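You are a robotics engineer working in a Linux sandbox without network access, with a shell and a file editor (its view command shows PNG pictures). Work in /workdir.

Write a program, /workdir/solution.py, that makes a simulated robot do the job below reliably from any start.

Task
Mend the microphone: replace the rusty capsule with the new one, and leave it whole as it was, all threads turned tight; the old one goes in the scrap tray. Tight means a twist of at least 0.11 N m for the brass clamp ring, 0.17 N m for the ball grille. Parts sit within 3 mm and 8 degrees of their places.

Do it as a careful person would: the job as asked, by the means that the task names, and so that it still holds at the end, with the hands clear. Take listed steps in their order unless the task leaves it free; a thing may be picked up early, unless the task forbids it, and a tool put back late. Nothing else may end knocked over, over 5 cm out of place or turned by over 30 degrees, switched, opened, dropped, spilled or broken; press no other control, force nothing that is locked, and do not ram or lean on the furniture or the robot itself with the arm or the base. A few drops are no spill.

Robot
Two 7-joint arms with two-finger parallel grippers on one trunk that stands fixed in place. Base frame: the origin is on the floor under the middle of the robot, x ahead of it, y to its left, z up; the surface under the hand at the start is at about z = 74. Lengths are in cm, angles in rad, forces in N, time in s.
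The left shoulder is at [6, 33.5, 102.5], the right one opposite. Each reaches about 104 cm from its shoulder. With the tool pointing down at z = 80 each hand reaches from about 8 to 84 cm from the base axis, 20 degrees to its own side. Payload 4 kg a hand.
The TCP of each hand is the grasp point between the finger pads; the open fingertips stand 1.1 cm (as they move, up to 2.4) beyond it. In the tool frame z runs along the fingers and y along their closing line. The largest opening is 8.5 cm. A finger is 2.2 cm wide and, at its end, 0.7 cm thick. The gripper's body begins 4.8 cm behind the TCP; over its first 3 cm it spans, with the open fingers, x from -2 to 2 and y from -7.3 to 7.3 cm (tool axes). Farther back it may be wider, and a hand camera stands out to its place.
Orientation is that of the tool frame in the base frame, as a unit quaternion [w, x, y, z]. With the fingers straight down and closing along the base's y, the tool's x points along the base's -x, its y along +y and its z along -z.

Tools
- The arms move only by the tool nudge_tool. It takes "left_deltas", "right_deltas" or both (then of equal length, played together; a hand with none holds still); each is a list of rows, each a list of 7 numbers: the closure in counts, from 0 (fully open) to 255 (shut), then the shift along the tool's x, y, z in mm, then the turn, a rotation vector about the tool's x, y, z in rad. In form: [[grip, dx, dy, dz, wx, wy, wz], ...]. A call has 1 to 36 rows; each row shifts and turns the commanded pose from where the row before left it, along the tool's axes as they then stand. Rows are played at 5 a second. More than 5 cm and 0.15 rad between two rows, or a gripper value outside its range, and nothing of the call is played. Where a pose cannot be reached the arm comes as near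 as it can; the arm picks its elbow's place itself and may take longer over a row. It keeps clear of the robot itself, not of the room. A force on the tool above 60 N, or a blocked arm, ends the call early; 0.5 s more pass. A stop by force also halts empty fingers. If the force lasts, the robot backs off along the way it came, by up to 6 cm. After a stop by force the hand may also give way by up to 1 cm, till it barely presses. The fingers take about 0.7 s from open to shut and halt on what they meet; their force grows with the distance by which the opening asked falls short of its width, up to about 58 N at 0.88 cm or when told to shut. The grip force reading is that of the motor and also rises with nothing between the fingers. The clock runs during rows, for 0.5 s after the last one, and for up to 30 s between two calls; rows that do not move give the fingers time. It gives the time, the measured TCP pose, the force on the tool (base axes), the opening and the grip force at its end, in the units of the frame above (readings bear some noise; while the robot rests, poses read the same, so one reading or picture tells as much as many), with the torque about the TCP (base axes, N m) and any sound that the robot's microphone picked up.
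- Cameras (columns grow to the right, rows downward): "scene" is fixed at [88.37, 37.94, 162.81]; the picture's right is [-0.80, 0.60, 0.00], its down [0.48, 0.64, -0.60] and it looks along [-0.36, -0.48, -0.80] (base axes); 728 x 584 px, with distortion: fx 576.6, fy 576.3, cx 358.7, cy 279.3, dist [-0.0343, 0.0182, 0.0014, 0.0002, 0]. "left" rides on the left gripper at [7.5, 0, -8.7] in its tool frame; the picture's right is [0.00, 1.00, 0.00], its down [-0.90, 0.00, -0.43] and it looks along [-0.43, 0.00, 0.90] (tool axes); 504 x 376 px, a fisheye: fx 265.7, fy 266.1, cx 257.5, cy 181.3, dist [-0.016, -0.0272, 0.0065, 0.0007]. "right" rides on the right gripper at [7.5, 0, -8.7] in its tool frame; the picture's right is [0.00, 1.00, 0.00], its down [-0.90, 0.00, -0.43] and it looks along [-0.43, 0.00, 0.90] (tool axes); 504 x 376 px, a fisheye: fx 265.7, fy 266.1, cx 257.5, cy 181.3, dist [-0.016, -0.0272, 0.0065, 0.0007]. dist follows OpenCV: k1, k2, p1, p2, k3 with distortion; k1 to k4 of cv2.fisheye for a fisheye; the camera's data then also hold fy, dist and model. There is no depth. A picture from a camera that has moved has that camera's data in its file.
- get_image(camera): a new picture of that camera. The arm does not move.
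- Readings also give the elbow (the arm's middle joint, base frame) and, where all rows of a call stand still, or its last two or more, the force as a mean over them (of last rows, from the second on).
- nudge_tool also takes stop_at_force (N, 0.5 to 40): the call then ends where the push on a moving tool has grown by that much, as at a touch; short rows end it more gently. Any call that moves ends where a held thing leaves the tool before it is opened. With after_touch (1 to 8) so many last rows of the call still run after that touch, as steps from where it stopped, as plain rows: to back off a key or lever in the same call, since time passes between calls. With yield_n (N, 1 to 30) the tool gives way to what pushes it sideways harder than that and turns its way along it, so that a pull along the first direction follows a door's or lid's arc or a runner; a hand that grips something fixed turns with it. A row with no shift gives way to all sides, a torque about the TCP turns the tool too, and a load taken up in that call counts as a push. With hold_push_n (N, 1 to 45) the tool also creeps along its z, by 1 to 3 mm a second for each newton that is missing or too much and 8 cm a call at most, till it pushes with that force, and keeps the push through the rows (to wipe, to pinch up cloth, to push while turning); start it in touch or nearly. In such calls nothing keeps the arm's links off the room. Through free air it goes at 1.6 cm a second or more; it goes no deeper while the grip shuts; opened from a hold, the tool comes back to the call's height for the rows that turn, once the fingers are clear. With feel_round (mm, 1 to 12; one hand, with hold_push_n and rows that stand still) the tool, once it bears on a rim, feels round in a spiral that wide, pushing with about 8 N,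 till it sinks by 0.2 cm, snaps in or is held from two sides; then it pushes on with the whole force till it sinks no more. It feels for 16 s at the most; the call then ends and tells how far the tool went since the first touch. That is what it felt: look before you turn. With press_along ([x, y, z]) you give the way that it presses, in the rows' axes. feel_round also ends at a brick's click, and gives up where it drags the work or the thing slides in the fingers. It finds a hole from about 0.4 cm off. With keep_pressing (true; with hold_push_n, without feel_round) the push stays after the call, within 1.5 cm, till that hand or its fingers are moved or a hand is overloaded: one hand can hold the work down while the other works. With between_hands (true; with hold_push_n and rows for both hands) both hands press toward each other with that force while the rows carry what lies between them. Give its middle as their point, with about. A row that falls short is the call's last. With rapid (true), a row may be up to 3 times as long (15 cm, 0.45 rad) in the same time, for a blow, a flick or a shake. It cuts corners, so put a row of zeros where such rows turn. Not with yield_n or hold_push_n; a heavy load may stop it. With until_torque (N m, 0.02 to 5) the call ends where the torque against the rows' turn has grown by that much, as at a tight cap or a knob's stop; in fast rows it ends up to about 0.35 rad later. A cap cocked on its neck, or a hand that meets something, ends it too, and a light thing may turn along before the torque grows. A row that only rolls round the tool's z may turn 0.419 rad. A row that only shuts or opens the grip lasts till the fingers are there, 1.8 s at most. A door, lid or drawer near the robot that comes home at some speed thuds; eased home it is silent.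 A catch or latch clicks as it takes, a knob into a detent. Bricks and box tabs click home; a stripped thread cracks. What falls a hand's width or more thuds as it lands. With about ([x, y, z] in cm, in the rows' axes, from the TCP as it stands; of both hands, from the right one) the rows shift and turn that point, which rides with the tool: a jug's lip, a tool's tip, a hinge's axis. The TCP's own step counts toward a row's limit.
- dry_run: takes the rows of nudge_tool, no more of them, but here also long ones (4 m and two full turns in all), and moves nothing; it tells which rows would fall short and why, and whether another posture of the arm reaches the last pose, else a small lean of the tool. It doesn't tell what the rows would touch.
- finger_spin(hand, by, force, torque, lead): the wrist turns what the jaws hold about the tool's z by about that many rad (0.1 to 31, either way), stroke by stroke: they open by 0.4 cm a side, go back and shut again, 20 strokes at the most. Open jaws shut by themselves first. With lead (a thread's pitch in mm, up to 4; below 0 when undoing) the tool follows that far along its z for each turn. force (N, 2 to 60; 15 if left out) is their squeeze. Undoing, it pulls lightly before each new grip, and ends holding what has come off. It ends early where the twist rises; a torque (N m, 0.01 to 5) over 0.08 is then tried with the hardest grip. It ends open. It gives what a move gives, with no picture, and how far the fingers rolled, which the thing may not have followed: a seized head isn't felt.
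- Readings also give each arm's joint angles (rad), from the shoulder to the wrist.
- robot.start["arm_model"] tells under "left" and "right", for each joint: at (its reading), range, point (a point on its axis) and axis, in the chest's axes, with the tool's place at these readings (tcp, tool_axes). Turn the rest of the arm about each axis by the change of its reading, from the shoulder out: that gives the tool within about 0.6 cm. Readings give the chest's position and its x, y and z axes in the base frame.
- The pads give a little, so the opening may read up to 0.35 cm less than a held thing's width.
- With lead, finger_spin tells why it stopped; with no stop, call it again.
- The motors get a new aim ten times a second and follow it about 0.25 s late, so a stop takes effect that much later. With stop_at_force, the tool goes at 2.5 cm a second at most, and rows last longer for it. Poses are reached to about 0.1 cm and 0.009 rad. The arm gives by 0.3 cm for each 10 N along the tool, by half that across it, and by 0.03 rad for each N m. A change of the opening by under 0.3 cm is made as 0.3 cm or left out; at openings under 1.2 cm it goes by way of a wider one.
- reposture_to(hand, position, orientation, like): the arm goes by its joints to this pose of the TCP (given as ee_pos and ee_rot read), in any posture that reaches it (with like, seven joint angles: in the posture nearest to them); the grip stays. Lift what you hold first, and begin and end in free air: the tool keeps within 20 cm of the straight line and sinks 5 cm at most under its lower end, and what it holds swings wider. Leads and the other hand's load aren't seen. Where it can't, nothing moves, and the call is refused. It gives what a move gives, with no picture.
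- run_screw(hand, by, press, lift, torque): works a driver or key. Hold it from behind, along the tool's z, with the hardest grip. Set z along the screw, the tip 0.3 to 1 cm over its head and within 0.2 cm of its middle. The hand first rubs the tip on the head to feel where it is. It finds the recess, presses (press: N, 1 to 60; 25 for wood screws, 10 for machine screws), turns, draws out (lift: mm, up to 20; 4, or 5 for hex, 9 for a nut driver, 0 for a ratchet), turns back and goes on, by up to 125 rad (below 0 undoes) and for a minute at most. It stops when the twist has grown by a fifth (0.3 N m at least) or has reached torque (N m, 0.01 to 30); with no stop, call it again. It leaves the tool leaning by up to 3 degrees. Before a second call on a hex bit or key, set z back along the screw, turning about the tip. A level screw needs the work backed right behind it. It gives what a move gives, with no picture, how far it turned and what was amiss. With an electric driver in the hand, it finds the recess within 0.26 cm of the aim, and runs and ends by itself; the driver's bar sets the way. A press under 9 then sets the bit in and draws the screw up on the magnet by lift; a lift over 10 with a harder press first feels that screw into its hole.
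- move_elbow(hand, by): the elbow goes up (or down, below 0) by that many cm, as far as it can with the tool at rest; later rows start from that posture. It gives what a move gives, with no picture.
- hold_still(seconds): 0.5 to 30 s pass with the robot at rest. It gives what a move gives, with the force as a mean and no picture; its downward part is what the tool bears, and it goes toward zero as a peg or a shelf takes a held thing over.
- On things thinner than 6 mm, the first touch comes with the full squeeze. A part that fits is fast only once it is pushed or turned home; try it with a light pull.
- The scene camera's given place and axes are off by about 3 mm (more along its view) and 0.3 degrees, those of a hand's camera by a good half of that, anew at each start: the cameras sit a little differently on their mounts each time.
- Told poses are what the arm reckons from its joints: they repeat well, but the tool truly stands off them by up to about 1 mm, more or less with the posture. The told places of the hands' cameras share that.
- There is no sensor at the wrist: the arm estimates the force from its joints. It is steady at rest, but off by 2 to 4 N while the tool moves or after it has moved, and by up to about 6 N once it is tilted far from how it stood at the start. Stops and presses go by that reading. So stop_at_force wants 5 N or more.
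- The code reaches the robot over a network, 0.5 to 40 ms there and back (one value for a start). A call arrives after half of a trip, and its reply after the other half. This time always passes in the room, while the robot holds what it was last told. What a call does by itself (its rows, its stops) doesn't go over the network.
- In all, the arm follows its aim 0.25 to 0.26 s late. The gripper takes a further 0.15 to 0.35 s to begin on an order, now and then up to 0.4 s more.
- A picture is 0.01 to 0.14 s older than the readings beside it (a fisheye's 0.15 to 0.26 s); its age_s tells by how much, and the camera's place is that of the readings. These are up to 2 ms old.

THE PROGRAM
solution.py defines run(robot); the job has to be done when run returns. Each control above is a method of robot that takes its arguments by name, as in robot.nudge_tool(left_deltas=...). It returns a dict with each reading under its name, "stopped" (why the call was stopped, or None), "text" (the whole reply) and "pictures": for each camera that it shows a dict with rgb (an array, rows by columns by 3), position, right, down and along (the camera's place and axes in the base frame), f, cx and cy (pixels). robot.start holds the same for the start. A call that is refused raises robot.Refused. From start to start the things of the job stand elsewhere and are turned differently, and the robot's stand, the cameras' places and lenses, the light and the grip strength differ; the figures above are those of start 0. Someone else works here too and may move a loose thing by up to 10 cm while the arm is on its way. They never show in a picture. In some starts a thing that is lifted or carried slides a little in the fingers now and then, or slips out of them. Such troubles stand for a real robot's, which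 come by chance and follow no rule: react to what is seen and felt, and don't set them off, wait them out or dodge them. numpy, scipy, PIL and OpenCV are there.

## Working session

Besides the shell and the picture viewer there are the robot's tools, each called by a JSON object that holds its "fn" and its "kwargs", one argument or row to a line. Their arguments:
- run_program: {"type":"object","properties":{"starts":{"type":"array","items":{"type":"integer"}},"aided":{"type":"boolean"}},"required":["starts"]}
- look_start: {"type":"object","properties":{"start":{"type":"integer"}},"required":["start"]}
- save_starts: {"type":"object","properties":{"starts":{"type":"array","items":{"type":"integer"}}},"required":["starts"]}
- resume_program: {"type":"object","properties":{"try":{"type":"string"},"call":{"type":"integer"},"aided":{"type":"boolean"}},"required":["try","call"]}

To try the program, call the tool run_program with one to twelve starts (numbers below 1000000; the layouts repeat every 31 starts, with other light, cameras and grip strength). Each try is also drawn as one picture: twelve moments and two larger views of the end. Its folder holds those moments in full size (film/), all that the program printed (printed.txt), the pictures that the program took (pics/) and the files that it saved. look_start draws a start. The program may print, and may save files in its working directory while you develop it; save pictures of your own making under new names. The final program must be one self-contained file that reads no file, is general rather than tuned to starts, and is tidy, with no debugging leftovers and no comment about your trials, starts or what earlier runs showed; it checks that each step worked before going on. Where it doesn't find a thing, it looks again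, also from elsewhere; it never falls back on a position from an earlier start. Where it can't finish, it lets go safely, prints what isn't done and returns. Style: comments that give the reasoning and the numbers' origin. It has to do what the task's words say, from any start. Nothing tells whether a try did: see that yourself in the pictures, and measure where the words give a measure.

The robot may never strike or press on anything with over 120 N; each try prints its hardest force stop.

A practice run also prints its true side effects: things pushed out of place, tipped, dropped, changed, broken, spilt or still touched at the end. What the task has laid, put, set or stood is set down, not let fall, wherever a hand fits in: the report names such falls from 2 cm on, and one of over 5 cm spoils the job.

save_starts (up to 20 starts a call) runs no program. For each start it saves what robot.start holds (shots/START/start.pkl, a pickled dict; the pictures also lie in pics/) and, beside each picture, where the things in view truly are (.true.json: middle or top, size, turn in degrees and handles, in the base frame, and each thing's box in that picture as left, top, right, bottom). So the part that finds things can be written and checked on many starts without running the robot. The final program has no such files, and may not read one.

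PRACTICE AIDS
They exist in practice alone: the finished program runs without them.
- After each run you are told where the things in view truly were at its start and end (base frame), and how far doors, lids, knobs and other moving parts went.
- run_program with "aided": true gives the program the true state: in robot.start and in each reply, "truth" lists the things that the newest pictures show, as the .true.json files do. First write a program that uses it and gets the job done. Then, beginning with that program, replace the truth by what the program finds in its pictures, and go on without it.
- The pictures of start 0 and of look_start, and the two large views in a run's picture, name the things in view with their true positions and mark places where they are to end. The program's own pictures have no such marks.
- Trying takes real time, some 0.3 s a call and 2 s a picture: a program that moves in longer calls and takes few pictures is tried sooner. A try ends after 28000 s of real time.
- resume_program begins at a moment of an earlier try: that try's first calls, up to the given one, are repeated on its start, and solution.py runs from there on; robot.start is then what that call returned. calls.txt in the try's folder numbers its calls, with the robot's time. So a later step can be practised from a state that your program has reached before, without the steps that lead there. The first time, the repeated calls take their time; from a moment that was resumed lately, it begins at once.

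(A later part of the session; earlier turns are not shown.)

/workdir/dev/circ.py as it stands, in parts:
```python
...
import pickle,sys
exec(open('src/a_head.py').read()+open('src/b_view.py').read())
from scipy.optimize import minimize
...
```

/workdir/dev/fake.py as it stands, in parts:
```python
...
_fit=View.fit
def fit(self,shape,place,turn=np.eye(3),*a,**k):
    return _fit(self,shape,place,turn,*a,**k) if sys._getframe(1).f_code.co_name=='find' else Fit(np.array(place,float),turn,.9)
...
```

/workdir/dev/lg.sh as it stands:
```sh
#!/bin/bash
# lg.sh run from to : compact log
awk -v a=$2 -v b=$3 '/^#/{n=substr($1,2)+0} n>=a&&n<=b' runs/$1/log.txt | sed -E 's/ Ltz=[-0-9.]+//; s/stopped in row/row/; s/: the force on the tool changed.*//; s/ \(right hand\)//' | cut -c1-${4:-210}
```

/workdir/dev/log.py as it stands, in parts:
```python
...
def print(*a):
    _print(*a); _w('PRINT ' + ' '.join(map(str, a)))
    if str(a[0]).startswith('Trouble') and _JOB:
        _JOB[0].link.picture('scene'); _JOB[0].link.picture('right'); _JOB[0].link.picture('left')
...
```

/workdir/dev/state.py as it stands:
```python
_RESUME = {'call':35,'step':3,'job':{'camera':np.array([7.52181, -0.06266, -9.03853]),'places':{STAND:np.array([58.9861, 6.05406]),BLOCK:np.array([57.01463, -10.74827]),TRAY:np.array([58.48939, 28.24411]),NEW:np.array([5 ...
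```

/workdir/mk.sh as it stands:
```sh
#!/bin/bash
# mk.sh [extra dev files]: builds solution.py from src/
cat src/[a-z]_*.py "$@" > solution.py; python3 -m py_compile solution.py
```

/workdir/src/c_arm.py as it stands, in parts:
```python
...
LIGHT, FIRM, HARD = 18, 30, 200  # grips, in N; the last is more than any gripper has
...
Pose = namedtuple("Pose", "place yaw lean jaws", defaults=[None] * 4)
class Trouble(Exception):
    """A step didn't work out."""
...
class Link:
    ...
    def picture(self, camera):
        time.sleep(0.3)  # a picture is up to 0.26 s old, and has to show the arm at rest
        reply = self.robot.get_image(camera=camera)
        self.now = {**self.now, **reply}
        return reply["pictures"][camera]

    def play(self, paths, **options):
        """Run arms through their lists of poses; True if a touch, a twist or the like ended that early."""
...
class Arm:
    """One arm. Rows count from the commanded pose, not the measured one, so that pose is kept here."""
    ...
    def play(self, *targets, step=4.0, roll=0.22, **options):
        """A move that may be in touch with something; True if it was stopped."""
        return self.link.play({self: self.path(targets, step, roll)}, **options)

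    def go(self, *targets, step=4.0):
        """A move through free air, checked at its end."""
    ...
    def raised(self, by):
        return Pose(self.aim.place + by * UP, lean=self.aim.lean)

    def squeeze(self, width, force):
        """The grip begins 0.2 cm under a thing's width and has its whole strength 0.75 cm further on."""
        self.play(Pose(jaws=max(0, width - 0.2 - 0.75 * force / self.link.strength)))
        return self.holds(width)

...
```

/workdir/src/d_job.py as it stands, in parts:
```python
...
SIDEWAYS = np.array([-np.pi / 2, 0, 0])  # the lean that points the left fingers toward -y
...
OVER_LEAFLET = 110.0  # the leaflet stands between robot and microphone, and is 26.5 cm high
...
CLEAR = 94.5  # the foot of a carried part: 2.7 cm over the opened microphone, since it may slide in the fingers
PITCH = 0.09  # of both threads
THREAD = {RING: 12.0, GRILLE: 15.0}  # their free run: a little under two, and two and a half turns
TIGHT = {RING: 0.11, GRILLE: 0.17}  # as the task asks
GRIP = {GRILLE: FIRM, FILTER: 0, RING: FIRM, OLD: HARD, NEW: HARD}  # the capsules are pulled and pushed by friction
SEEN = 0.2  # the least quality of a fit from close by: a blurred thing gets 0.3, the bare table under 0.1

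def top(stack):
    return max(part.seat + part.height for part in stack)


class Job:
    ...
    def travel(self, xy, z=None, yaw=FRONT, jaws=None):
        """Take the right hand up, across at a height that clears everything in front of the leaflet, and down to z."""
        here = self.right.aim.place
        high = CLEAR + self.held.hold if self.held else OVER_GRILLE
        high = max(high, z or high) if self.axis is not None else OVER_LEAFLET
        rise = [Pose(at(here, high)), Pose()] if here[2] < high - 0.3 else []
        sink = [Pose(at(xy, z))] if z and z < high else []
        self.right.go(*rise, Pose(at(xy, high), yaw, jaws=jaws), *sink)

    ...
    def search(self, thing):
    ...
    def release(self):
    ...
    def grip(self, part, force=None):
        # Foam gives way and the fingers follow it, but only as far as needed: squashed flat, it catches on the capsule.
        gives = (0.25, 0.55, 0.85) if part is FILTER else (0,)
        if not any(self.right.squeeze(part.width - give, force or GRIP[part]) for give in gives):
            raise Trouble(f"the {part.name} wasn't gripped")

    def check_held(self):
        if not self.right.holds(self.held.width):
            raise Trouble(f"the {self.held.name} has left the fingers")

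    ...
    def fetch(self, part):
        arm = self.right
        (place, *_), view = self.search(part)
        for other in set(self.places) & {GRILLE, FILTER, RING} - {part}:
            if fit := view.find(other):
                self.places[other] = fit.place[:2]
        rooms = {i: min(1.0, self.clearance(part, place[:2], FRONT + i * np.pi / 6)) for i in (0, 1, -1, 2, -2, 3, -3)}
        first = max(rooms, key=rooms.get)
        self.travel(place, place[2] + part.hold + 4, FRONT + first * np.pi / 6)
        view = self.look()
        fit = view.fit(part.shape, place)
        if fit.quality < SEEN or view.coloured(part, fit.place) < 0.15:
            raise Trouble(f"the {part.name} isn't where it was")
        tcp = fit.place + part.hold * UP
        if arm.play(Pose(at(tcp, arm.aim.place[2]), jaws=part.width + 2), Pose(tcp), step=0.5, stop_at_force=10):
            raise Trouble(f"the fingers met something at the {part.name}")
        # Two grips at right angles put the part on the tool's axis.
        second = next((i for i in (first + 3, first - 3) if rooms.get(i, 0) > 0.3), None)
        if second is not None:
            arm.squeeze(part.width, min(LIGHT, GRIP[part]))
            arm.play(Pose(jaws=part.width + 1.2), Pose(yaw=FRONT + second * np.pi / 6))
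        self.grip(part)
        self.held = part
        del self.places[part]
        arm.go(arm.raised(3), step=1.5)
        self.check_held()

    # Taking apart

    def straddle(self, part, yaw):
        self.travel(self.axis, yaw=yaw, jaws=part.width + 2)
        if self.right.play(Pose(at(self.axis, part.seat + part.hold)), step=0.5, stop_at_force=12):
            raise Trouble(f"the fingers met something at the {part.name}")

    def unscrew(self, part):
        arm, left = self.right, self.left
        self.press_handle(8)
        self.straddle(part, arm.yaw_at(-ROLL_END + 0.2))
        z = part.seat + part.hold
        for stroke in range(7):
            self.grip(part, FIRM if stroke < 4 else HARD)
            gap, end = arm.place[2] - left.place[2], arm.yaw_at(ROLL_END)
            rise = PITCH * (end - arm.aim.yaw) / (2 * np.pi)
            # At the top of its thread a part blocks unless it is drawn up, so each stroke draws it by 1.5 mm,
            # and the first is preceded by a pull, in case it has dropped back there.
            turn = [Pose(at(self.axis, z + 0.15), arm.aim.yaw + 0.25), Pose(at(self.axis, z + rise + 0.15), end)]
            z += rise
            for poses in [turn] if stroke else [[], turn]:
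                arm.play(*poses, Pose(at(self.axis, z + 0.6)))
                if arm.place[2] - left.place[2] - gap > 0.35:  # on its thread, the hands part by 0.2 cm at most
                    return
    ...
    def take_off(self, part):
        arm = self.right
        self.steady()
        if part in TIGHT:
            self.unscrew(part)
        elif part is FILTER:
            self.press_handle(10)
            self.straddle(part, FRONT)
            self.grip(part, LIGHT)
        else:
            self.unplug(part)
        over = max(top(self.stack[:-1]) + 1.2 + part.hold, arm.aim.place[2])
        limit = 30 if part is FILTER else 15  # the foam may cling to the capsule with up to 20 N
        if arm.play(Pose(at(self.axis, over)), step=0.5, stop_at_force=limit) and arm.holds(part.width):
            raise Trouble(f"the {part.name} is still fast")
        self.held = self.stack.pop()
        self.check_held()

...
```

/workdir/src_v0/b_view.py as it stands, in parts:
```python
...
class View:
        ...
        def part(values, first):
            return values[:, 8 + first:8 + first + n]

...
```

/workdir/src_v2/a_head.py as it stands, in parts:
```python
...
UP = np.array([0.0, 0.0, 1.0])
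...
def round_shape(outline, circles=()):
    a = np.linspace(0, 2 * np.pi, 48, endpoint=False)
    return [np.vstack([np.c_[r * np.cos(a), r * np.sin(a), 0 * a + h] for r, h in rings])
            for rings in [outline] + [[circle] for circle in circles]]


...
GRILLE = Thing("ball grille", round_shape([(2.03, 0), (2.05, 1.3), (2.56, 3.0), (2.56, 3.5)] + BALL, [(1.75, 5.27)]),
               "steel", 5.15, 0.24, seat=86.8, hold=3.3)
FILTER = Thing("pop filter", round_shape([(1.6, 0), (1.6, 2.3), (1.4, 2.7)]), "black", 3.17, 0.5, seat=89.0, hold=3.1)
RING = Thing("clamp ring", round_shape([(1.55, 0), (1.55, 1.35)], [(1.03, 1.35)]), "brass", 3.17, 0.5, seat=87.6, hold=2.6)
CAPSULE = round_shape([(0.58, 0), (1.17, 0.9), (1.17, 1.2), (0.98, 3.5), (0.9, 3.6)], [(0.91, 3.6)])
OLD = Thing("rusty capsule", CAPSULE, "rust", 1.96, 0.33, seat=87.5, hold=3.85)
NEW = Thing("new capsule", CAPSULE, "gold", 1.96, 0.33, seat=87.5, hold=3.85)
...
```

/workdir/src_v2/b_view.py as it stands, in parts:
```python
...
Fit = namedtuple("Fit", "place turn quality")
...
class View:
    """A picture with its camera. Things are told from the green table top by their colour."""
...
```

```bash
cd /workdir; cp -r src src_v3; python3 - <<'E'
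import re
def sub(f,a,b):
    s=open(f).read(); assert s.count(a)==1,(f,a,s.count(a)); open(f,'w').write(s.replace(a,b))
sub('src/a_head.py','''CAPSULE = round_shape(''','''UPTURNED = round_shape([(1.55, 0), (1.55, 1.35)], [(1.26, 1.35)])  # the ring with its lip below shows a thinner rim
CAPSULE = round_shape(''')
sub('src/d_job.py','''PITCH = 0.09''','''MEETING = np.array([46.0, -8.0, 115.0])  # where the hands pass a part, with room for the left camera to swing under
PITCH = 0.09''')
sub('src/d_job.py','''        high = max(high, z or high) if self.axis is not None else OVER_LEAFLET
''','''        if self.axis is None or here[2] > OVER_LEAFLET - 1:
            high = OVER_LEAFLET
        high = max(high, z or high)
''')
sub('src/d_job.py','''        arm.go(arm.raised(3), step=1.5)
        self.check_held()
''','''        arm.go(arm.raised(3), step=1.5)
        self.check_held()
        if part is RING and view.fit(UPTURNED, fit.place).quality > fit.quality:
            self.turn_over(part)
            raise Trouble(f"the {part.name} had fallen on its head, and has been turned over")

    def turn_over(self, part):
        """The left hand takes the carried part from the side, rolls it by half a turn and hands it back."""
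        arm, left = self.right, self.left
        tcp = MEETING + (part.hold - part.height / 2) * UP
        self.release()
        self.travel(tcp, tcp[2])
        self.check_held()
        # The left fingertips reach only 0.8 cm past the part's middle, so a right finger has room between them.
        self.way_in = [Pose(MEETING + (0, 12, 0), lean=SIDEWAYS)]
        left.go(*self.way_in, Pose(jaws=part.width + 2))
        left.go(Pose(MEETING + (0, 1.6, 0), lean=SIDEWAYS), step=2)
        if not left.squeeze(part.width, FIRM):
            raise Trouble(f"the left hand missed the {part.name}")
        arm.play(Pose(jaws=part.width + 1))
        arm.go(arm.raised(5.5))
        left.go(Pose(yaw=left.aim.yaw + np.pi))
        arm.go(Pose(tcp), step=1)
        self.grip(part)
        self.release()
''')
E
grep -n "yaw_at" src/c_arm.py; python3 dev/fake.py 0
```

```text
88:    def yaw_at(self, roll):
The clamp ring is tight: 0.35 N m after 12.8 rad.
The ball grille is tight: 0.35 N m after 15.8 rad.
The microphone is mended.
ok 162 calls 28 pictures 354 s
```

```bash
cd /workdir; sed -i 's/left.go(Pose(yaw=left.aim.yaw + np.pi))/left.go(Pose(yaw=left.aim.yaw - np.pi))/' src/d_job.py
cat > dev/fflip.py <<'E'
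_f2=View.fit; _once=[0]
def fit2(self,shape,place,*a,**k):
    if sys._getframe(1).f_code.co_name=='find': return _fit(self,shape,place,*a,**k)
    r=Fit(np.array(place,float),np.eye(3),.9)
    if shape is UPTURNED and not _once[0]: _once[0]=1; return r._replace(quality=1)
    return r
View.fit=fit2
_sq=Arm.squeeze
Arm.squeeze=lambda s,w,f: _sq(s,w,f) or s.side=='left'
E
python3 dev/fake.py 0 dev/fflip.py
sed -n 7p runs/038_start233/states.txt > dev/state.py; cut -c1-40 dev/state.py
cat > dev/shots.py <<'E'

# ---- dev: pictures of the handover
_go = Arm.go
def _shotgo(self, *a, **k):
    _go(self, *a, **k)
    if _sys._getframe(1).f_code.co_name == 'turn_over':
        for c in ('scene', 'right', 'left'): self.link.picture(c)
Arm.go = _shotgo
E
./mk.sh dev/log.py dev/state.py dev/shots.py; sed -n 116,122p runs/038_start233/calls.txt | cut -c1-150
```

```text
Trouble: the clamp ring had fallen on its head, and has been turned over.
The clamp ring is tight: 0.35 N m after 12.8 rad.
The ball grille is tight: 0.35 N m after 15.8 rad.
The microphone is mended.
ok 195 calls 36 pictures 437 s
_RESUME = {'call':118,'step':7,'job':{'c
116 245.4 s nudge_tool
117 246.3 s nudge_tool
118 248.0 s nudge_tool
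119 250.5 s nudge_tool
120 250.9 s get_image
121 253.8 s nudge_tool
122 254.2 s get_image
```

{"fn": "resume_program", "kwargs": {
  "try": "038_start233",
  "call": 118,
  "aided": true
}}

```text
start 233: the program ran to its end; ended at 530 s after 162 calls; force stops 0; side effects: none; picture: runs/039_start233/film.png
truly, at the start (base frame, cm): new capsule middle [60.0, -24.6, 76.7], turned 111.0 degrees; ball grille middle [59.0, -4.0, 89.7], turned 90.0 degrees; scrap tray top [52.7, 11.8, 74.4], turned 75.0 degrees; microphone leaflet middle [32.6, -5.9, 87.3], turned 90.0 degrees; scrap tray middle [52.7, 11.8, 75.2], turned 75.0 degrees; microphone handle middle [59.0, -4.0, 82.0], turned 90.0 degrees; capsule block middle [60.0, -24.6, 74.9], turned 111.0 degrees; service stand middle [59.0, -4.0, 76.8], turned 90.0 degrees
truly, at the end (base frame, cm): ball grille middle [59.0, -4.0, 89.7], turned -65.0 degrees; rusty capsule middle [52.5, 11.8, 76.2], turned 91.0 degrees; scrap tray top [52.7, 11.8, 74.4], turned 75.0 degrees; microphone handle middle [59.0, -4.0, 82.0], turned 90.0 degrees; service stand middle [59.0, -4.0, 76.8], turned 90.0 degrees; capsule block middle [59.9, -24.6, 74.9], turned 111.0 degrees; microphone leaflet middle [32.6, -5.9, 87.3], turned 90.0 degrees; scrap tray middle [52.7, 11.8, 75.2], turned 75.0 degrees
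Trouble: the right arm stopped in row 4 (right hand): the held thing left the tool; the commanded pose is now the measured one.
Trouble: the right arm stopped in row 2 (right hand): the held thing left the tool; the commanded pose is now the measured one.
The clamp ring is tight: 0.26 N m after 12.6 rad.
The ball grille is tight: 0.41 N m after 15.8 rad.
The microphone is mended.
real 1301 s, cpu 3 s
```

```bash
cd /workdir; dev/lg.sh 039_start233 118 215 260
```

```text
#119 t=249.8 (8) mount:ring/fetch:ring/search/travel R p=[54.5,-18.47,95.45] j7=-0.27 f=[1.8,-0.1,-1.1] tz=-0.06 w=8.51 ff=0.1 Lz=83.25 Lfz=-4.3 TRUTH N[59.1,-4.0,89.3]y107t0 H[59.1,-4.0,82.0]y90t0
#120 PIC right mount:ring/fetch:ring/search F[51.7,-23.4,75.4]y63t0 R[54.4,-18.3,74.7]y78t180 O[52.5,11.8,76.2]y91t0
     find clamp ring [ 54.58 -18.42  74.  ] q=0.68
     find pop filter [ 51.79 -23.55  74.  ] q=1.00
     find ball grille [ 66.78 -17.12  74.  ] q=0.39
#121 t=252.3 (10) mount:ring/fetch:ring/travel R p=[54.58,-18.44,80.56] j7=0.18 f=[0.4,0.0,-0.4] tz=0.02 w=8.51 ff=0.0 Lz=83.25 Lfz=-4.4
#122 PIC right mount:ring/fetch:ring 
     fit fetch [ 54.58 -18.42  74.  ] -> [ 54.47 -18.33  74.  ] q=0.70
#123 t=255.1 (9) mount:ring/fetch:ring R p=[54.48,-18.34,76.57] j7=0.17 f=[4.0,1.6,0.2] tz=0.07 w=5.21 ff=0.1 Lz=83.25 Lfz=-4.3
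#124 t=256.7 (8) mount:ring/fetch:ring/grip:ring R p=[54.47,-18.34,76.56] j7=0.17 f=[3.9,1.5,0.2] tz=0.07 w=3.17 ff=33.0 Lz=83.25 Lfz=-4.3 TRUTH R[54.4,-18.4,74.7]y78t180
#125 t=257.6 (7) mount:ring/fetch:ring R p=[54.38,-18.32,79.55] j7=0.17 f=[3.0,1.5,-2.0] tz=-0.05 w=3.17 ff=32.4 Lz=83.25 Lfz=-4.6 TRUTH R[54.3,-18.4,77.7]y78t180
     fit fetch [ 54.47 -18.33  74.  ] -> [ 54.46 -18.33  74.  ] q=0.98
#126 t=258.4 (4) mount:ring/fetch:ring/turn_over:ring/release/press_handle L p=[59.05,-3.91,83.25] j7=2.67 f=[-2.5,-2.3,-4.6] tz=0.59 w=3.17 ff=41.7 TRUTH R[54.4,-18.4,77.7]y78t180
#127 t=259.9 (7) mount:ring/fetch:ring/turn_over:ring/release L p=[59.05,-3.91,83.26] j7=2.67 f=[-2.4,-2.5,-4.6] tz=0.59 w=8.51 ff=0.0
#128 t=265.2 (21) mount:ring/fetch:ring/turn_over:ring/release L p=[45.1,41.84,114.96] j7=1.76 f=[-1.7,-0.9,0.5] tz=0.09 w=8.51 ff=0.0
#129 t=266.4 (4) mount:ring/fetch:ring/turn_over:ring/travel R p=[54.46,-18.28,92.06] j7=0.19 f=[2.1,0.9,-0.4] tz=-0.07 w=2.24 ff=0.0 Lz=114.97 Lfz=1.5 STOP row 4: the held thing left the tool; the commanded pose is now the measured one TRUTH R[50.2,-15.0,74.7
PRINT Trouble: the right arm row 4: the held thing left the tool; the commanded pose is now the measured one.
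#130 PIC scene  
#131 PIC right  
#132 PIC left  
#133 t=269.4 (4) recover:ring R p=[54.47,-18.29,92.08] j7=0.19 f=[1.6,-0.7,-1.0] tz=-0.09 w=2.44 ff=0.1 Lz=114.97 Lfz=1.6
#134 t=270.8 (2) recover:ring R p=[54.47,-18.29,92.08] j7=0.19 f=[1.5,-0.7,-0.9] tz=-0.11 w=4.46 ff=0.0 Lz=114.97 Lfz=1.5
#135 t=271.9 (2) recover:ring/travel R p=[54.41,-18.35,95.52] j7=0.19 f=[1.0,0.2,-0.8] tz=-0.02 w=4.46 ff=0.1 Lz=114.97 Lfz=0.4
#136 t=276.5 (9) mount:ring/steady/calibrate/travel R p=[59.12,-4.03,94.49] j7=2.36 f=[2.1,0.6,0.0] tz=-0.15 w=8.51 ff=0.0 Lz=114.98 Lfz=0.3
#137 PIC right mount:ring/steady/calibrate 
     find stand [58.94 -3.94 74.  ] q=0.76
     fit calibrate [58.94 -3.94 74.  ] -> [58.93 -3.94 74.04] q=0.78
#138 t=281.2 (9) mount:ring/steady/calibrate/travel R p=[58.99,-3.93,94.53] j7=-0.50 f=[0.0,0.5,-0.1] tz=0.02 w=8.51 ff=0.0 Lz=114.97 Lfz=0.1
#139 PIC right mount:ring/steady/calibrate 
     find stand [59.19 -4.01 74.  ] q=0.82
     fit calibrate [59.19 -4.01 74.  ] -> [59.18 -4.01 73.99] q=0.82
     fit see_head [58.93 -3.94 87.5 ] -> [59.07 -3.94 87.5 ] q=0.65
     fit see_head [59.18 -4.01 87.5 ] -> [59.02 -3.98 87.5 ] q=0.68
     calibrated axis [59.04 -3.96] camera [ 7.64 -0.01 -8.98]
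#140 t=285.8 (11) mount:ring/steady L p=[58.93,8.19,96.15] j7=2.47 f=[-2.3,-3.1,-4.0] tz=0.62 w=8.51 ff=0.0
#141 PIC right mount:ring/steady 
     find stand [59.22 -4.   74.  ] q=0.80
#142 t=287.6 (3) mount:ring/steady L p=[58.95,1.23,84.92] j7=2.63 f=[-2.9,-3.6,-4.6] tz=0.68 w=8.51 ff=0.1
#143 PIC right mount:ring/steady 
     find stand [59.22 -3.98 74.  ] q=0.80
#144 t=290.5 (6) mount:ring/steady L p=[58.89,-3.83,83.36] j7=2.66 f=[-3.1,-2.4,-3.7] tz=0.71 w=3.8 ff=0.0
#145 t=291.9 (4) mount:ring/steady L p=[58.91,-3.82,83.38] j7=2.66 f=[-1.6,-2.2,-3.1] tz=0.59 w=3.2 ff=41.5 TRUTH N[58.8,-4.0,89.3]y107t1 H[58.9,-4.0,82.0]y90t1
#146 PIC right mount:ring/steady 
     fit see_head [59.04 -3.96 87.5 ] -> [58.77 -4.01 87.5 ] q=0.63
#147 t=293.0 (3) mount:ring/steady L p=[58.96,-3.86,83.39] j7=2.64 f=[-5.1,-3.7,-3.4] tz=0.68 w=3.2 ff=41.9 TRUTH N[58.9,-4.1,89.3]y106t1 H[59.0,-4.0,82.0]y90t1
#148 PIC right mount:ring/steady 
     fit see_head [59.04 -3.96 87.5 ] -> [58.9  -4.03 87.5 ] q=0.67
#149 t=294.1 (2) mount:ring/steady L p=[59.01,-3.85,83.38] j7=2.64 f=[-6.0,-3.5,-3.4] tz=0.7 w=3.2 ff=41.6 TRUTH N[59.0,-4.1,89.3]y106t0 H[59.0,-4.0,82.0]y90t0
#150 PIC right mount:ring/steady 
     fit see_head [59.04 -3.96 87.5 ] -> [59.02 -4.03 87.5 ] q=0.69
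#151 t=297.0 (8) mount:ring/fetch:ring/search/travel R p=[54.54,-18.2,95.48] j7=-0.29 f=[2.3,-1.2,-1.4] tz=-0.24 w=8.51 ff=0.1 Lz=83.37 Lfz=-3.2 TRUTH N[59.0,-4.0,89.3]y106t0
#152 PIC right mount:ring/fetch:ring/search 
     find clamp ring [ 50.37 -14.96  74.  ] q=0.95
     find pop filter [ 51.85 -23.46  74.  ] q=1.00
     find ball grille [ 66.87 -17.04  74.  ] q=0.37
#153 t=300.5 (11) mount:ring/fetch:ring/travel R p=[50.49,-14.96,80.59] j7=-0.82 f=[2.7,0.3,0.0] tz=-0.1 w=8.51 ff=0.1 Lz=83.37 Lfz=-3.2 TRUTH H[59.1,-4.0,82.0]y90t0
#154 PIC right mount:ring/fetch:ring 
     fit fetch [ 50.37 -14.96  74.  ] -> [ 50.26 -15.    74.  ] q=0.95
#155 t=303.9 (11) mount:ring/fetch:ring R p=[50.21,-14.95,76.57] j7=-0.81 f=[2.2,0.4,-2.0] tz=-0.02 w=5.21 ff=0.1 Lz=83.37 Lfz=-3.2
#156 t=305.8 (6) mount:ring/fetch:ring/grip:ring R p=[50.19,-14.95,76.58] j7=-0.81 f=[2.3,0.3,-2.0] tz=-0.05 w=3.17 ff=32.4 Lz=83.37 Lfz=-3.2
#157 t=307.5 (6) mount:ring/fetch:ring R p=[50.21,-14.94,79.53] j7=-0.82 f=[2.9,-0.6,-1.8] tz=-0.14 w=2.28 ff=0.1 Lz=83.37 Lfz=-4.3 STOP row 2: the held thing left the tool; the commanded pose is now the measured one TRUTH R[49.7,-15.7,74.7]y21t0
PRINT Trouble: the right arm row 2: the held thing left the tool; the commanded pose is now the measured one.
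#158 PIC scene  
#159 PIC right  
#160 PIC left  
#161 t=310.6 (6) recover:ring R p=[50.21,-14.95,79.53] j7=-0.82 f=[2.8,-0.6,-1.7] tz=-0.15 w=2.28 ff=0.0 Lz=83.37 Lfz=-4.8
#162 t=311.9 (3) recover:ring R p=[50.21,-14.95,79.54] j7=-0.82 f=[2.8,-0.7,-1.7] tz=-0.13 w=4.29 ff=0.1 Lz=83.37 Lfz=-4.8
#163 t=312.7 (3) recover:ring/press_handle L p=[59.01,-3.81,83.37] j7=2.63 f=[-2.1,-2.9,-4.8] tz=0.57 w=3.2 ff=41.5
#164 t=314.4 (6) recover:ring/travel R p=[50.2,-14.98,95.54] j7=-0.85 f=[1.6,-1.2,-0.3] tz=-0.05 w=4.29 ff=0.1 Lz=83.37 Lfz=-4.8
#165 t=316.1 (6) mount:ring/fetch:ring/search/travel R p=[50.17,-14.96,95.53] j7=-0.39 f=[0.6,1.5,-0.5] tz=0.0 w=8.48 ff=0.0 Lz=83.37 Lfz=-4.7
#166 PIC right mount:ring/fetch:ring/search 
     find clamp ring [ 49.86 -15.7   74.  ] q=1.00
     find pop filter [ 51.86 -23.5   74.  ] q=1.00
     find ball grille none
#167 t=318.8 (7) mount:ring/fetch:ring/travel R p=[49.89,-15.69,80.7] j7=-0.81 f=[0.9,0.7,-0.5] tz=-0.19 w=8.48 ff=0.0 Lz=83.37 Lfz=-3.8
#168 PIC right mount:ring/fetch:ring 
     fit fetch [ 49.86 -15.7   74.  ] -> [ 49.81 -15.64  74.  ] q=0.94
#169 t=322.3 (11) mount:ring/fetch:ring R p=[49.81,-15.69,76.57] j7=-0.80 f=[0.8,-0.6,-0.9] tz=-0.02 w=5.21 ff=0.1 Lz=83.37 Lfz=-3.8
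#170 t=324.1 (6) mount:ring/fetch:ring/grip:ring R p=[49.81,-15.68,76.59] j7=-0.80 f=[0.8,-0.6,-0.7] tz=-0.01 w=3.14 ff=32.7 Lz=83.37 Lfz=-3.7
#171 t=325.1 (5) mount:ring/fetch:ring R p=[49.77,-15.63,79.63] j7=-0.80 f=[2.7,-0.2,-1.5] tz=-0.19 w=3.14 ff=33.3 Lz=83.37 Lfz=-3.8 TRUTH R[49.6,-15.6,77.7]y21t0
     fit fetch [ 49.81 -15.64  74.  ] -> [ 49.8  -15.64  74.  ] q=0.62
#172 t=332.2 (27) mount:ring/screw_on:ring/lower_on:ring/travel R p=[59.07,-4.06,97.08] j7=2.37 f=[1.4,0.2,-1.2] tz=0.02 w=3.14 ff=32.4 Lz=83.37 Lfz=-3.6 TRUTH R[59.1,-4.1,95.2]y-130t0
#173 PIC right mount:ring/screw_on:ring/lower_on:ring/sag:ring 
     fit sag [59.07 -4.06 94.48] -> [59.17 -4.09 94.48] q=0.79
#174 t=333.6 (4) mount:ring/screw_on:ring/lower_on:ring R p=[59.0,-4.03,94.42] j7=2.35 f=[1.6,-0.1,0.8] tz=-0.14 w=3.14 ff=33.1 Lz=83.37 Lfz=-3.8 TRUTH R[59.1,-4.1,92.5]y-130t0
#175 t=337.6 (18) mount:ring/screw_on:ring/lower_on:ring/sinks R p=[58.98,-3.96,90.43] j7=2.33 f=[2.4,1.5,-0.5] tz=0.02 w=3.14 ff=32.9 Lz=83.37 Lfz=-3.9 STOP row 17
#176 t=338.9 (4) mount:ring/screw_on:ring R p=[59.08,-4.07,90.39] j7=2.33 f=[1.6,1.2,-1.6] tz=0.04 w=4.36 ff=0.0 Lz=83.37 Lfz=-3.9 TRUTH N[59.0,-4.0,89.3]y106t0 R[59.0,-4.0,88.5]y-129t0 H[59.0,-4.0,82.0]y90t0
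#177 t=340.7 (7) mount:ring/screw_on:ring/grip:ring R p=[59.07,-4.05,90.42] j7=2.33 f=[0.5,3.8,-1.3] tz=-0.03 w=3.14 ff=33.0 Lz=83.37 Lfz=-3.5 TRUTH N[59.0,-4.1,89.3]y106t0 R[59.0,-4.1,88.5]y-129t0 H[59.0,-4.1,82.0]y90t0
#178 t=346.2 (38) mount:ring/screw_on:ring R p=[59.03,-4.02,90.35] j7=-2.30 f=[1.7,1.4,-0.8] tz=0.05 w=3.14 ff=32.7 Lz=83.37 Lfz=-4.2 TRUTH R[59.0,-4.1,88.4]y-66t0
#179 t=347.4 (7) mount:ring/screw_on:ring R p=[59.03,-4.05,90.34] j7=-2.30 f=[1.5,0.5,-0.8] tz=-0.01 w=4.36 ff=0.1 Lz=83.39 Lfz=-3.4 TRUTH N[59.0,-4.0,89.3]y106t0 R[59.0,-4.0,88.4]y-66t0 H[59.1,-4.0,82.0]y90t0
#180 t=348.5 (5) mount:ring/screw_on:ring/grip:ring R p=[59.04,-4.05,90.36] j7=-2.30 f=[0.2,0.9,-0.5] tz=-0.08 w=3.14 ff=32.2 Lz=83.39 Lfz=-3.4 TRUTH N[59.1,-4.0,89.3]y106t0 R[59.1,-4.0,88.4]y-66t0
#181 t=349.8 (7) mount:ring/screw_on:ring R p=[59.02,-4.04,90.35] j7=-2.80 f=[0.8,1.7,-1.1] tz=-0.09 w=3.14 ff=32.5 Lz=83.39 Lfz=-3.4 TRUTH N[59.1,-4.1,89.3]y106t0 R[59.1,-4.1,88.4]y-97t0
#182 t=351.0 (5) mount:ring/screw_on:ring R p=[59.07,-4.07,90.34] j7=-2.80 f=[2.6,-0.1,-2.1] tz=-0.06 w=4.36 ff=0.1 Lz=83.39 Lfz=-4.1 TRUTH N[59.0,-4.0,89.3]y106t0 R[59.0,-4.0,88.4]y-97t0
#183 t=356.7 (22) mount:ring/screw_on:ring R p=[59.06,-4.12,90.31] j7=2.25 f=[1.6,0.0,-2.3] tz=-0.01 w=4.36 ff=0.1 Lz=83.38 Lfz=-2.2
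#184 t=358.4 (7) mount:ring/screw_on:ring/grip:ring R p=[59.05,-4.0,90.32] j7=2.25 f=[2.4,2.1,-2.2] tz=-0.11 w=3.07 ff=24.9 Lz=83.39 Lfz=-2.6 TRUTH N[59.0,-4.1,89.3]y106t0 R[59.0,-4.1,88.4]y-97t0 H[59.0,-4.0,82.0]y90t0
#185 t=365.2 (43) mount:ring/screw_on:ring R p=[59.05,-4.0,90.24] j7=-1.73 f=[3.0,-0.2,-1.9] tz=-0.23 w=3.07 ff=25.1 Lz=83.39 Lfz=-4.1 STOP row 24: the torque grew by the amount asked; the commanded pose is now the measured one TRUTH R[59.0,-4.1,88.4]y8t0
#186 t=366.8 (7) mount:ring/screw_on:ring R p=[59.05,-4.01,90.25] j7=-1.73 f=[2.9,-0.6,-1.9] tz=-0.21 w=4.39 ff=0.0 Lz=83.39 Lfz=-4.3 TRUTH N[59.0,-4.0,89.3]y106t0 R[59.0,-4.0,88.4]y8t0
#187 t=368.5 (7) mount:ring/screw_on:ring/grip:ring R p=[59.05,-4.01,90.24] j7=-1.73 f=[3.0,-0.8,-1.7] tz=-0.19 w=3.07 ff=25.1 Lz=83.39 Lfz=-4.5
#188 t=369.8 (8) mount:ring/screw_on:ring R p=[59.02,-4.03,90.24] j7=-1.87 f=[1.9,1.2,0.4] tz=-0.05 w=3.07 ff=25.3 Lz=83.39 Lfz=-3.4 TRUTH N[59.0,-4.1,89.3]y106t0 R[59.0,-4.1,88.4]y-1t0 H[59.0,-4.1,82.0]y90t0
#189 t=371.1 (6) mount:ring/screw_on:ring R p=[59.03,-4.05,90.2] j7=-1.87 f=[2.2,-0.9,-0.9] tz=0.0 w=4.39 ff=0.1 Lz=83.39 Lfz=-3.2 TRUTH N[59.0,-4.0,89.3]y106t0 R[59.0,-4.0,88.4]y-1t0 H[59.0,-4.0,82.0]y90t0
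#190 t=373.0 (8) mount:ring/screw_on:ring/grip:ring R p=[59.05,-4.05,90.19] j7=-1.87 f=[2.5,-1.0,-0.3] tz=0.02 w=3.07 ff=24.9 Lz=83.39 Lfz=-3.2 TRUTH N[59.0,-4.1,89.3]y106t0 R[59.0,-4.1,88.4]y-1t0
#191 t=374.8 (13) mount:ring/screw_on:ring R p=[59.02,-4.03,90.18] j7=-2.75 f=[1.0,-0.5,0.2] tz=-0.03 w=3.07 ff=25.2 Lz=83.39 Lfz=-3.2 TRUTH N[59.0,-4.0,89.3]y106t0 R[59.0,-4.0,88.3]y-57t0
#192 t=375.9 (6) mount:ring/screw_on:ring R p=[59.02,-4.03,90.18] j7=-2.75 f=[1.0,-0.5,0.4] tz=-0.05 w=4.39 ff=0.0 Lz=83.39 Lfz=-3.2
#193 t=379.4 (16) mount:ring/screw_on:ring R p=[59.09,-4.03,90.39] j7=0.08 f=[0.9,0.7,-2.6] tz=-0.05 w=4.39 ff=0.1 Lz=83.39 Lfz=-3.3
#194 t=381.3 (11) mount:ring/screw_on:ring/grip:ring R p=[58.97,-4.04,90.4] j7=0.08 f=[1.6,0.4,0.2] tz=-0.04 w=3.07 ff=24.8 Lz=83.39 Lfz=-3.7
#195 t=382.8 (12) mount:ring/screw_on:ring R p=[58.98,-4.02,90.38] j7=-0.52 f=[0.7,-0.5,3.3] tz=-0.08 w=3.07 ff=23.9 Lz=83.39 Lfz=-3.5 TRUTH N[59.0,-4.1,89.3]y106t0 R[59.0,-4.1,88.3]y-94t0
#196 t=384.0 (6) mount:ring/screw_on:ring R p=[58.99,-4.0,90.15] j7=-0.52 f=[3.6,-0.2,-1.4] tz=-0.09 w=4.39 ff=0.0 Lz=83.39 Lfz=-3.6 TRUTH N[59.0,-4.0,89.3]y106t0 R[59.0,-4.0,88.3]y-94t0
#197 t=385.7 (10) mount:ring/screw_on:ring/grip:ring R p=[58.99,-3.99,90.17] j7=-0.52 f=[3.7,-0.4,-1.2] tz=-0.07 w=3.07 ff=25.1 Lz=83.39 Lfz=-3.5
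#198 t=387.0 (9) mount:ring/screw_on:ring R p=[58.99,-3.99,90.17] j7=-0.65 f=[3.2,1.3,-1.1] tz=-0.02 w=3.07 ff=24.7 Lz=83.39 Lfz=-3.6 TRUTH N[59.0,-4.1,89.3]y106t0 R[59.0,-4.1,88.3]y-103t0
#199 t=388.2 (6) mount:ring/screw_on:ring R p=[58.99,-3.98,90.17] j7=-0.65 f=[3.1,1.2,-1.0] tz=-0.04 w=4.39 ff=0.0 Lz=83.39 Lfz=-3.4 TRUTH N[59.0,-4.0,89.3]y106t0 R[59.0,-4.0,88.3]y-102t0
#200 t=390.2 (11) mount:ring/screw_on:ring/grip:ring R p=[59.01,-4.0,90.18] j7=-0.65 f=[1.5,2.5,-1.0] tz=-0.04 w=3.07 ff=25.0 Lz=83.39 Lfz=-3.5 TRUTH N[59.0,-4.1,89.3]y106t0 R[59.0,-4.1,88.3]y-102t0 H[59.0,-4.1,82.0]y90t0
#201 t=391.5 (9) mount:ring/screw_on:ring R p=[59.0,-4.0,90.17] j7=-0.78 f=[1.2,1.0,-0.3] tz=0.01 w=3.07 ff=24.9 Lz=83.39 Lfz=-3.6 TRUTH R[59.0,-4.1,88.3]y-111t0
#202 t=392.6 (6) mount:ring/screw_on:ring R p=[58.98,-4.06,90.17] j7=-0.79 f=[0.7,1.3,0.2] tz=-0.21 w=4.39 ff=0.2 Lz=83.39 Lfz=-4.4 TRUTH H[59.0,-4.0,82.0]y90t0
#203 t=394.8 (10) mount:ring/screw_on:ring/grip:ring R p=[58.97,-4.01,90.2] j7=-0.79 f=[1.2,1.6,0.4] tz=-0.12 w=3.07 ff=25.3 Lz=83.39 Lfz=-4.7 TRUTH H[59.0,-4.1,82.0]y90t0
#204 t=396.2 (8) mount:ring/screw_on:ring R p=[58.98,-4.0,90.2] j7=-0.92 f=[1.6,1.8,-2.3] tz=0.02 w=3.07 ff=24.7 Lz=83.39 Lfz=-4.6 TRUTH R[59.0,-4.1,88.3]y-119t0
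#205 t=397.4 (5) mount:ring/screw_on:ring R p=[58.97,-4.0,90.2] j7=-0.92 f=[1.4,1.6,-2.3] tz=-0.15 w=4.39 ff=0.1 Lz=83.39 Lfz=-4.5 TRUTH H[59.0,-4.0,82.0]y90t0
#206 t=399.3 (8) mount:ring/screw_on:ring/grip:ring R p=[59.06,-4.05,90.23] j7=-0.92 f=[2.6,2.2,-2.1] tz=-0.06 w=3.04 ff=24.6 Lz=83.38 Lfz=-3.5 TRUTH H[59.0,-4.1,82.0]y90t0
#207 t=400.6 (7) mount:ring/screw_on:ring R p=[59.04,-4.03,90.23] j7=-1.05 f=[3.5,0.2,0.2] tz=0.2 w=3.04 ff=24.7 Lz=83.38 Lfz=-3.3 TRUTH R[59.0,-4.1,88.3]y-127t0 H[59.0,-4.0,82.0]y90t0
#208 t=401.7 (4) mount:ring/screw_on:ring R p=[59.02,-4.03,90.19] j7=-1.05 f=[2.7,-0.4,-0.3] tz=-0.03 w=4.39 ff=0.1 Lz=83.38 Lfz=-4.1 TRUTH N[59.0,-4.0,89.3]y106t0 R[59.0,-4.0,88.3]y-127t0
PRINT The clamp ring is tight: 0.26 N m after 12.6 rad.
#209 t=404.8 (11) mount:filter/fetch:filter/search/travel R p=[51.88,-23.45,95.53] j7=-0.18 f=[1.8,-1.2,0.1] tz=-0.05 w=8.51 ff=0.0 Lz=83.38 Lfz=-4.2
#210 PIC right mount:filter/fetch:filter/search 
     find pop filter [ 51.9  -23.45  74.  ] q=1.00
     find ball grille none
#211 t=406.9 (6) mount:filter/fetch:filter/travel R p=[51.9,-23.44,81.12] j7=-0.17 f=[1.9,-0.1,-1.3] tz=-0.07 w=8.51 ff=0.1 Lz=83.38 Lfz=-4.2
#212 PIC right mount:filter/fetch:filter 
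     fit fetch [ 51.9  -23.45  74.  ] -> [ 51.85 -23.46  74.  ] q=1.00
#213 t=409.8 (9) mount:filter/fetch:filter R p=[51.85,-23.43,76.98] j7=-0.17 f=[2.5,-1.0,-0.4] tz=0.03 w=5.25 ff=0.0 Lz=83.38 Lfz=-4.4
#214 t=410.9 (5) mount:filter/fetch:filter R p=[51.84,-23.42,77.13] j7=-0.17 f=[2.4,-0.8,-0.5] tz=-0.06 w=2.97 ff=1.6 Lz=83.38 Lfz=-4.4 TRUTH F[51.7,-23.5,75.4]y63t0
#215 t=413.7 (11) mount:filter/fetch:filter R p=[51.85,-23.47,77.1] j7=0.98 f=[2.0,-0.8,0.0] tz=-0.11 w=4.36 ff=0.1 Lz=83.38 Lfz=-4.1 TRUTH F[51.7,-23.5,75.4]y64t0
```

```bash
cd /workdir; cat > dev/slack.py <<'E'
"""calls in which the carried part moved in the fingers or the grip read slack"""
import re,sys,glob,numpy as np
K=dict(grille='G',filter='F',ring='R')
n=0
for f in sorted(sum((glob.glob('runs/'+a+'/log.txt') for a in sys.argv[1:]),[])):
    out=[]; last=None; prev=None; n+=1
    for l in open(f):
        if not l.startswith('#') or ' R p=' not in l: continue
        w=l.split()[3]; top=w.split('/')[0]
        k='O' if top=='scrap' else 'N' if top=='mount:capsule' else K.get(top.split(':')[-1])
        ff=float(re.search(r'ff=([\d.]+)',l)[1])
        if top!=last: last,prev=top,None
        if 'left the tool' in l and k!='F': out.append(f"{k}{l.split()[0]} LOST"); prev=None; continue
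        m=re.search(rf' {k}\[([^]]*)\]y(-?\d+)t(\d+)',l)
        if ff<1 or re.search('unscrew|screw_on:[a-z]+$|/grip|pull|unplug|sinks|push_home|STOP',w) or 'STOP' in l: prev=None if not '/grip' in w else prev; 
        if m and ff>1 and not re.search('screw_on:[a-z]+$|screw_on:[a-z]+/grip|sinks|push_home',w) and k!='F':
            p=np.array(re.search(r'R p=\[([^]]*)\]',l)[1].split(','),float); d=np.array(m[1].split(','),float)-p
            cur=np.array([length if False else np.linalg.norm(d),int(m[3])])
            if prev is not None and not re.search('unscrew|pull|/grip',w) and (abs(cur[0]-prev[0])>0.25): out.append(f"{k}{l.split()[0]} {w.split('/')[-1]} d{cur[0]-prev[0]:.1f} t{prev[1]:.0f}>{cur[1]:.0f}")
            prev=cur
    if out: print(f[5:18],' | '.join(out))
print(n)
E
python3 dev/slack.py '02[5-9]*' '031*' '034*' '038*' '039*'
```

```text
027_start120/ R#60 LOST
027_start134/ G#33 travel d0.4 t0>0
027_start137/ G#29 take_off:grille d0.3 t0>1 | G#30 travel d0.3 t1>4
028_start141/ R#134 LOST
028_start148/ G#31 LOST
029_start162/ G#34 set_down:grille d0.4 t2>6
031_start217/ G#195 travel d0.4 t0>2
031_start218/ R#125 travel d-0.4 t0>0
031_start219/ R#59 LOST | R#78 park d0.5 t0>0
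034_start214/ R#129 travel d-0.3 t0>0
034_start230/ G#34 take_off:grille d0.9 t1>3 | R#134 travel d-0.4 t0>0
034_start231/ R#57 LOST
034_start241/ G#32 travel d1.4 t1>1 | R#61 LOST
038_start233/ R#61 LOST | R#126 LOST | R#206 set_down:ring d0.3 t180>180
038_start243/ G#31 set_down:grille d0.5 t0>0 | R#62 set_down:ring d-0.3 t0>0 | R#126 fetch:ring d3.0 t0>0 | R#127 LOST | R#144 travel d-0.4 t0>0 | G#199 travel d0.6 t0>1
039_start233/ R#129 LOST | R#157 LOST
85
```

```bash
cd /workdir; python3 - <<'E'
def sub(f,a,b):
    s=open(f).read(); assert s.count(a)==1,(f,a,s.count(a)); open(f,'w').write(s.replace(a,b))
sub('src/d_job.py','''GRIP = {GRILLE: FIRM, FILTER: 0, RING: FIRM, OLD: HARD, NEW: HARD}  # the capsules are pulled and pushed by friction
''','''# The grips for carrying. Only the fingertips reach the ring, and the capsules are pulled and pushed by friction.
GRIP = {GRILLE: FIRM, FILTER: 0, RING: HARD, OLD: HARD, NEW: HARD}
''')
sub('src/d_job.py','''            self.unscrew(part)
        elif''','''            self.unscrew(part)
            self.grip(part)
        elif''')
sub('src/d_job.py','''        if not left.squeeze(part.width, FIRM):''','''        if not left.squeeze(part.width, GRIP[part]):''')
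E
python3 dev/fake.py 0 dev/fflip.py
cat >> dev/shots.py <<'E'
_screw = Job.screw_on
def _stop(self, part): _screw(self, part); raise SystemExit
Job.screw_on = _stop
E
./mk.sh dev/log.py dev/state.py dev/shots.py
```

```text
Trouble: the clamp ring had fallen on its head, and has been turned over.
The clamp ring is tight: 0.35 N m after 12.8 rad.
The ball grille is tight: 0.35 N m after 15.8 rad.
The microphone is mended.
ok 197 calls 36 pictures 440 s
```

{"fn": "resume_program", "kwargs": {
  "try": "038_start233",
  "call": 118,
  "aided": true
}}

```text
start 233: the program ran to its end; ended at 370 s after 91 calls; force stops 0; side effects: none; picture: runs/040_start233/film.png
truly, at the start (base frame, cm): new capsule middle [60.0, -24.6, 76.7], turned 111.0 degrees; ball grille middle [59.0, -4.0, 89.7], turned 90.0 degrees; scrap tray top [52.7, 11.8, 74.4], turned 75.0 degrees; microphone leaflet middle [32.6, -5.9, 87.3], turned 90.0 degrees; scrap tray middle [52.7, 11.8, 75.2], turned 75.0 degrees; microphone handle middle [59.0, -4.0, 82.0], turned 90.0 degrees; capsule block middle [60.0, -24.6, 74.9], turned 111.0 degrees; service stand middle [59.0, -4.0, 76.8], turned 90.0 degrees
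truly, at the end (base frame, cm): black pop filter middle [51.7, -23.4, 75.4], turned 63.0 degrees; new capsule middle [59.1, -4.0, 89.3], turned 107.0 degrees; brass clamp ring middle [43.3, -8.0, 75.4], turned 120.0 degrees; ball grille middle [66.8, -17.1, 76.9], turned 18.0 degrees; rusty capsule middle [52.5, 11.8, 76.2], turned 91.0 degrees; scrap tray top [52.7, 11.8, 74.4], turned 75.0 degrees; microphone handle middle [59.1, -4.0, 82.0], turned 90.0 degrees; service stand middle [59.0, -4.0, 76.8], turned 90.0 degrees; capsule block middle [59.9, -24.6, 74.9], turned 111.0 degrees; microphone leaflet middle [32.6, -5.9, 87.3], turned 89.0 degrees; scrap tray middle [52.7, 11.8, 75.2], turned 75.0 degrees
Trouble: the left arm fell short.
Trouble: the left arm fell short.
Trouble: the clamp ring isn't where it was.
Trouble: the clamp ring isn't where it was.
Trouble: the clamp ring isn't where it was.
Not done: fitting the clamp ring, fitting the pop filter, fitting the ball grille, leaving the microphone in its stand.
real 473 s, cpu 2 s
```

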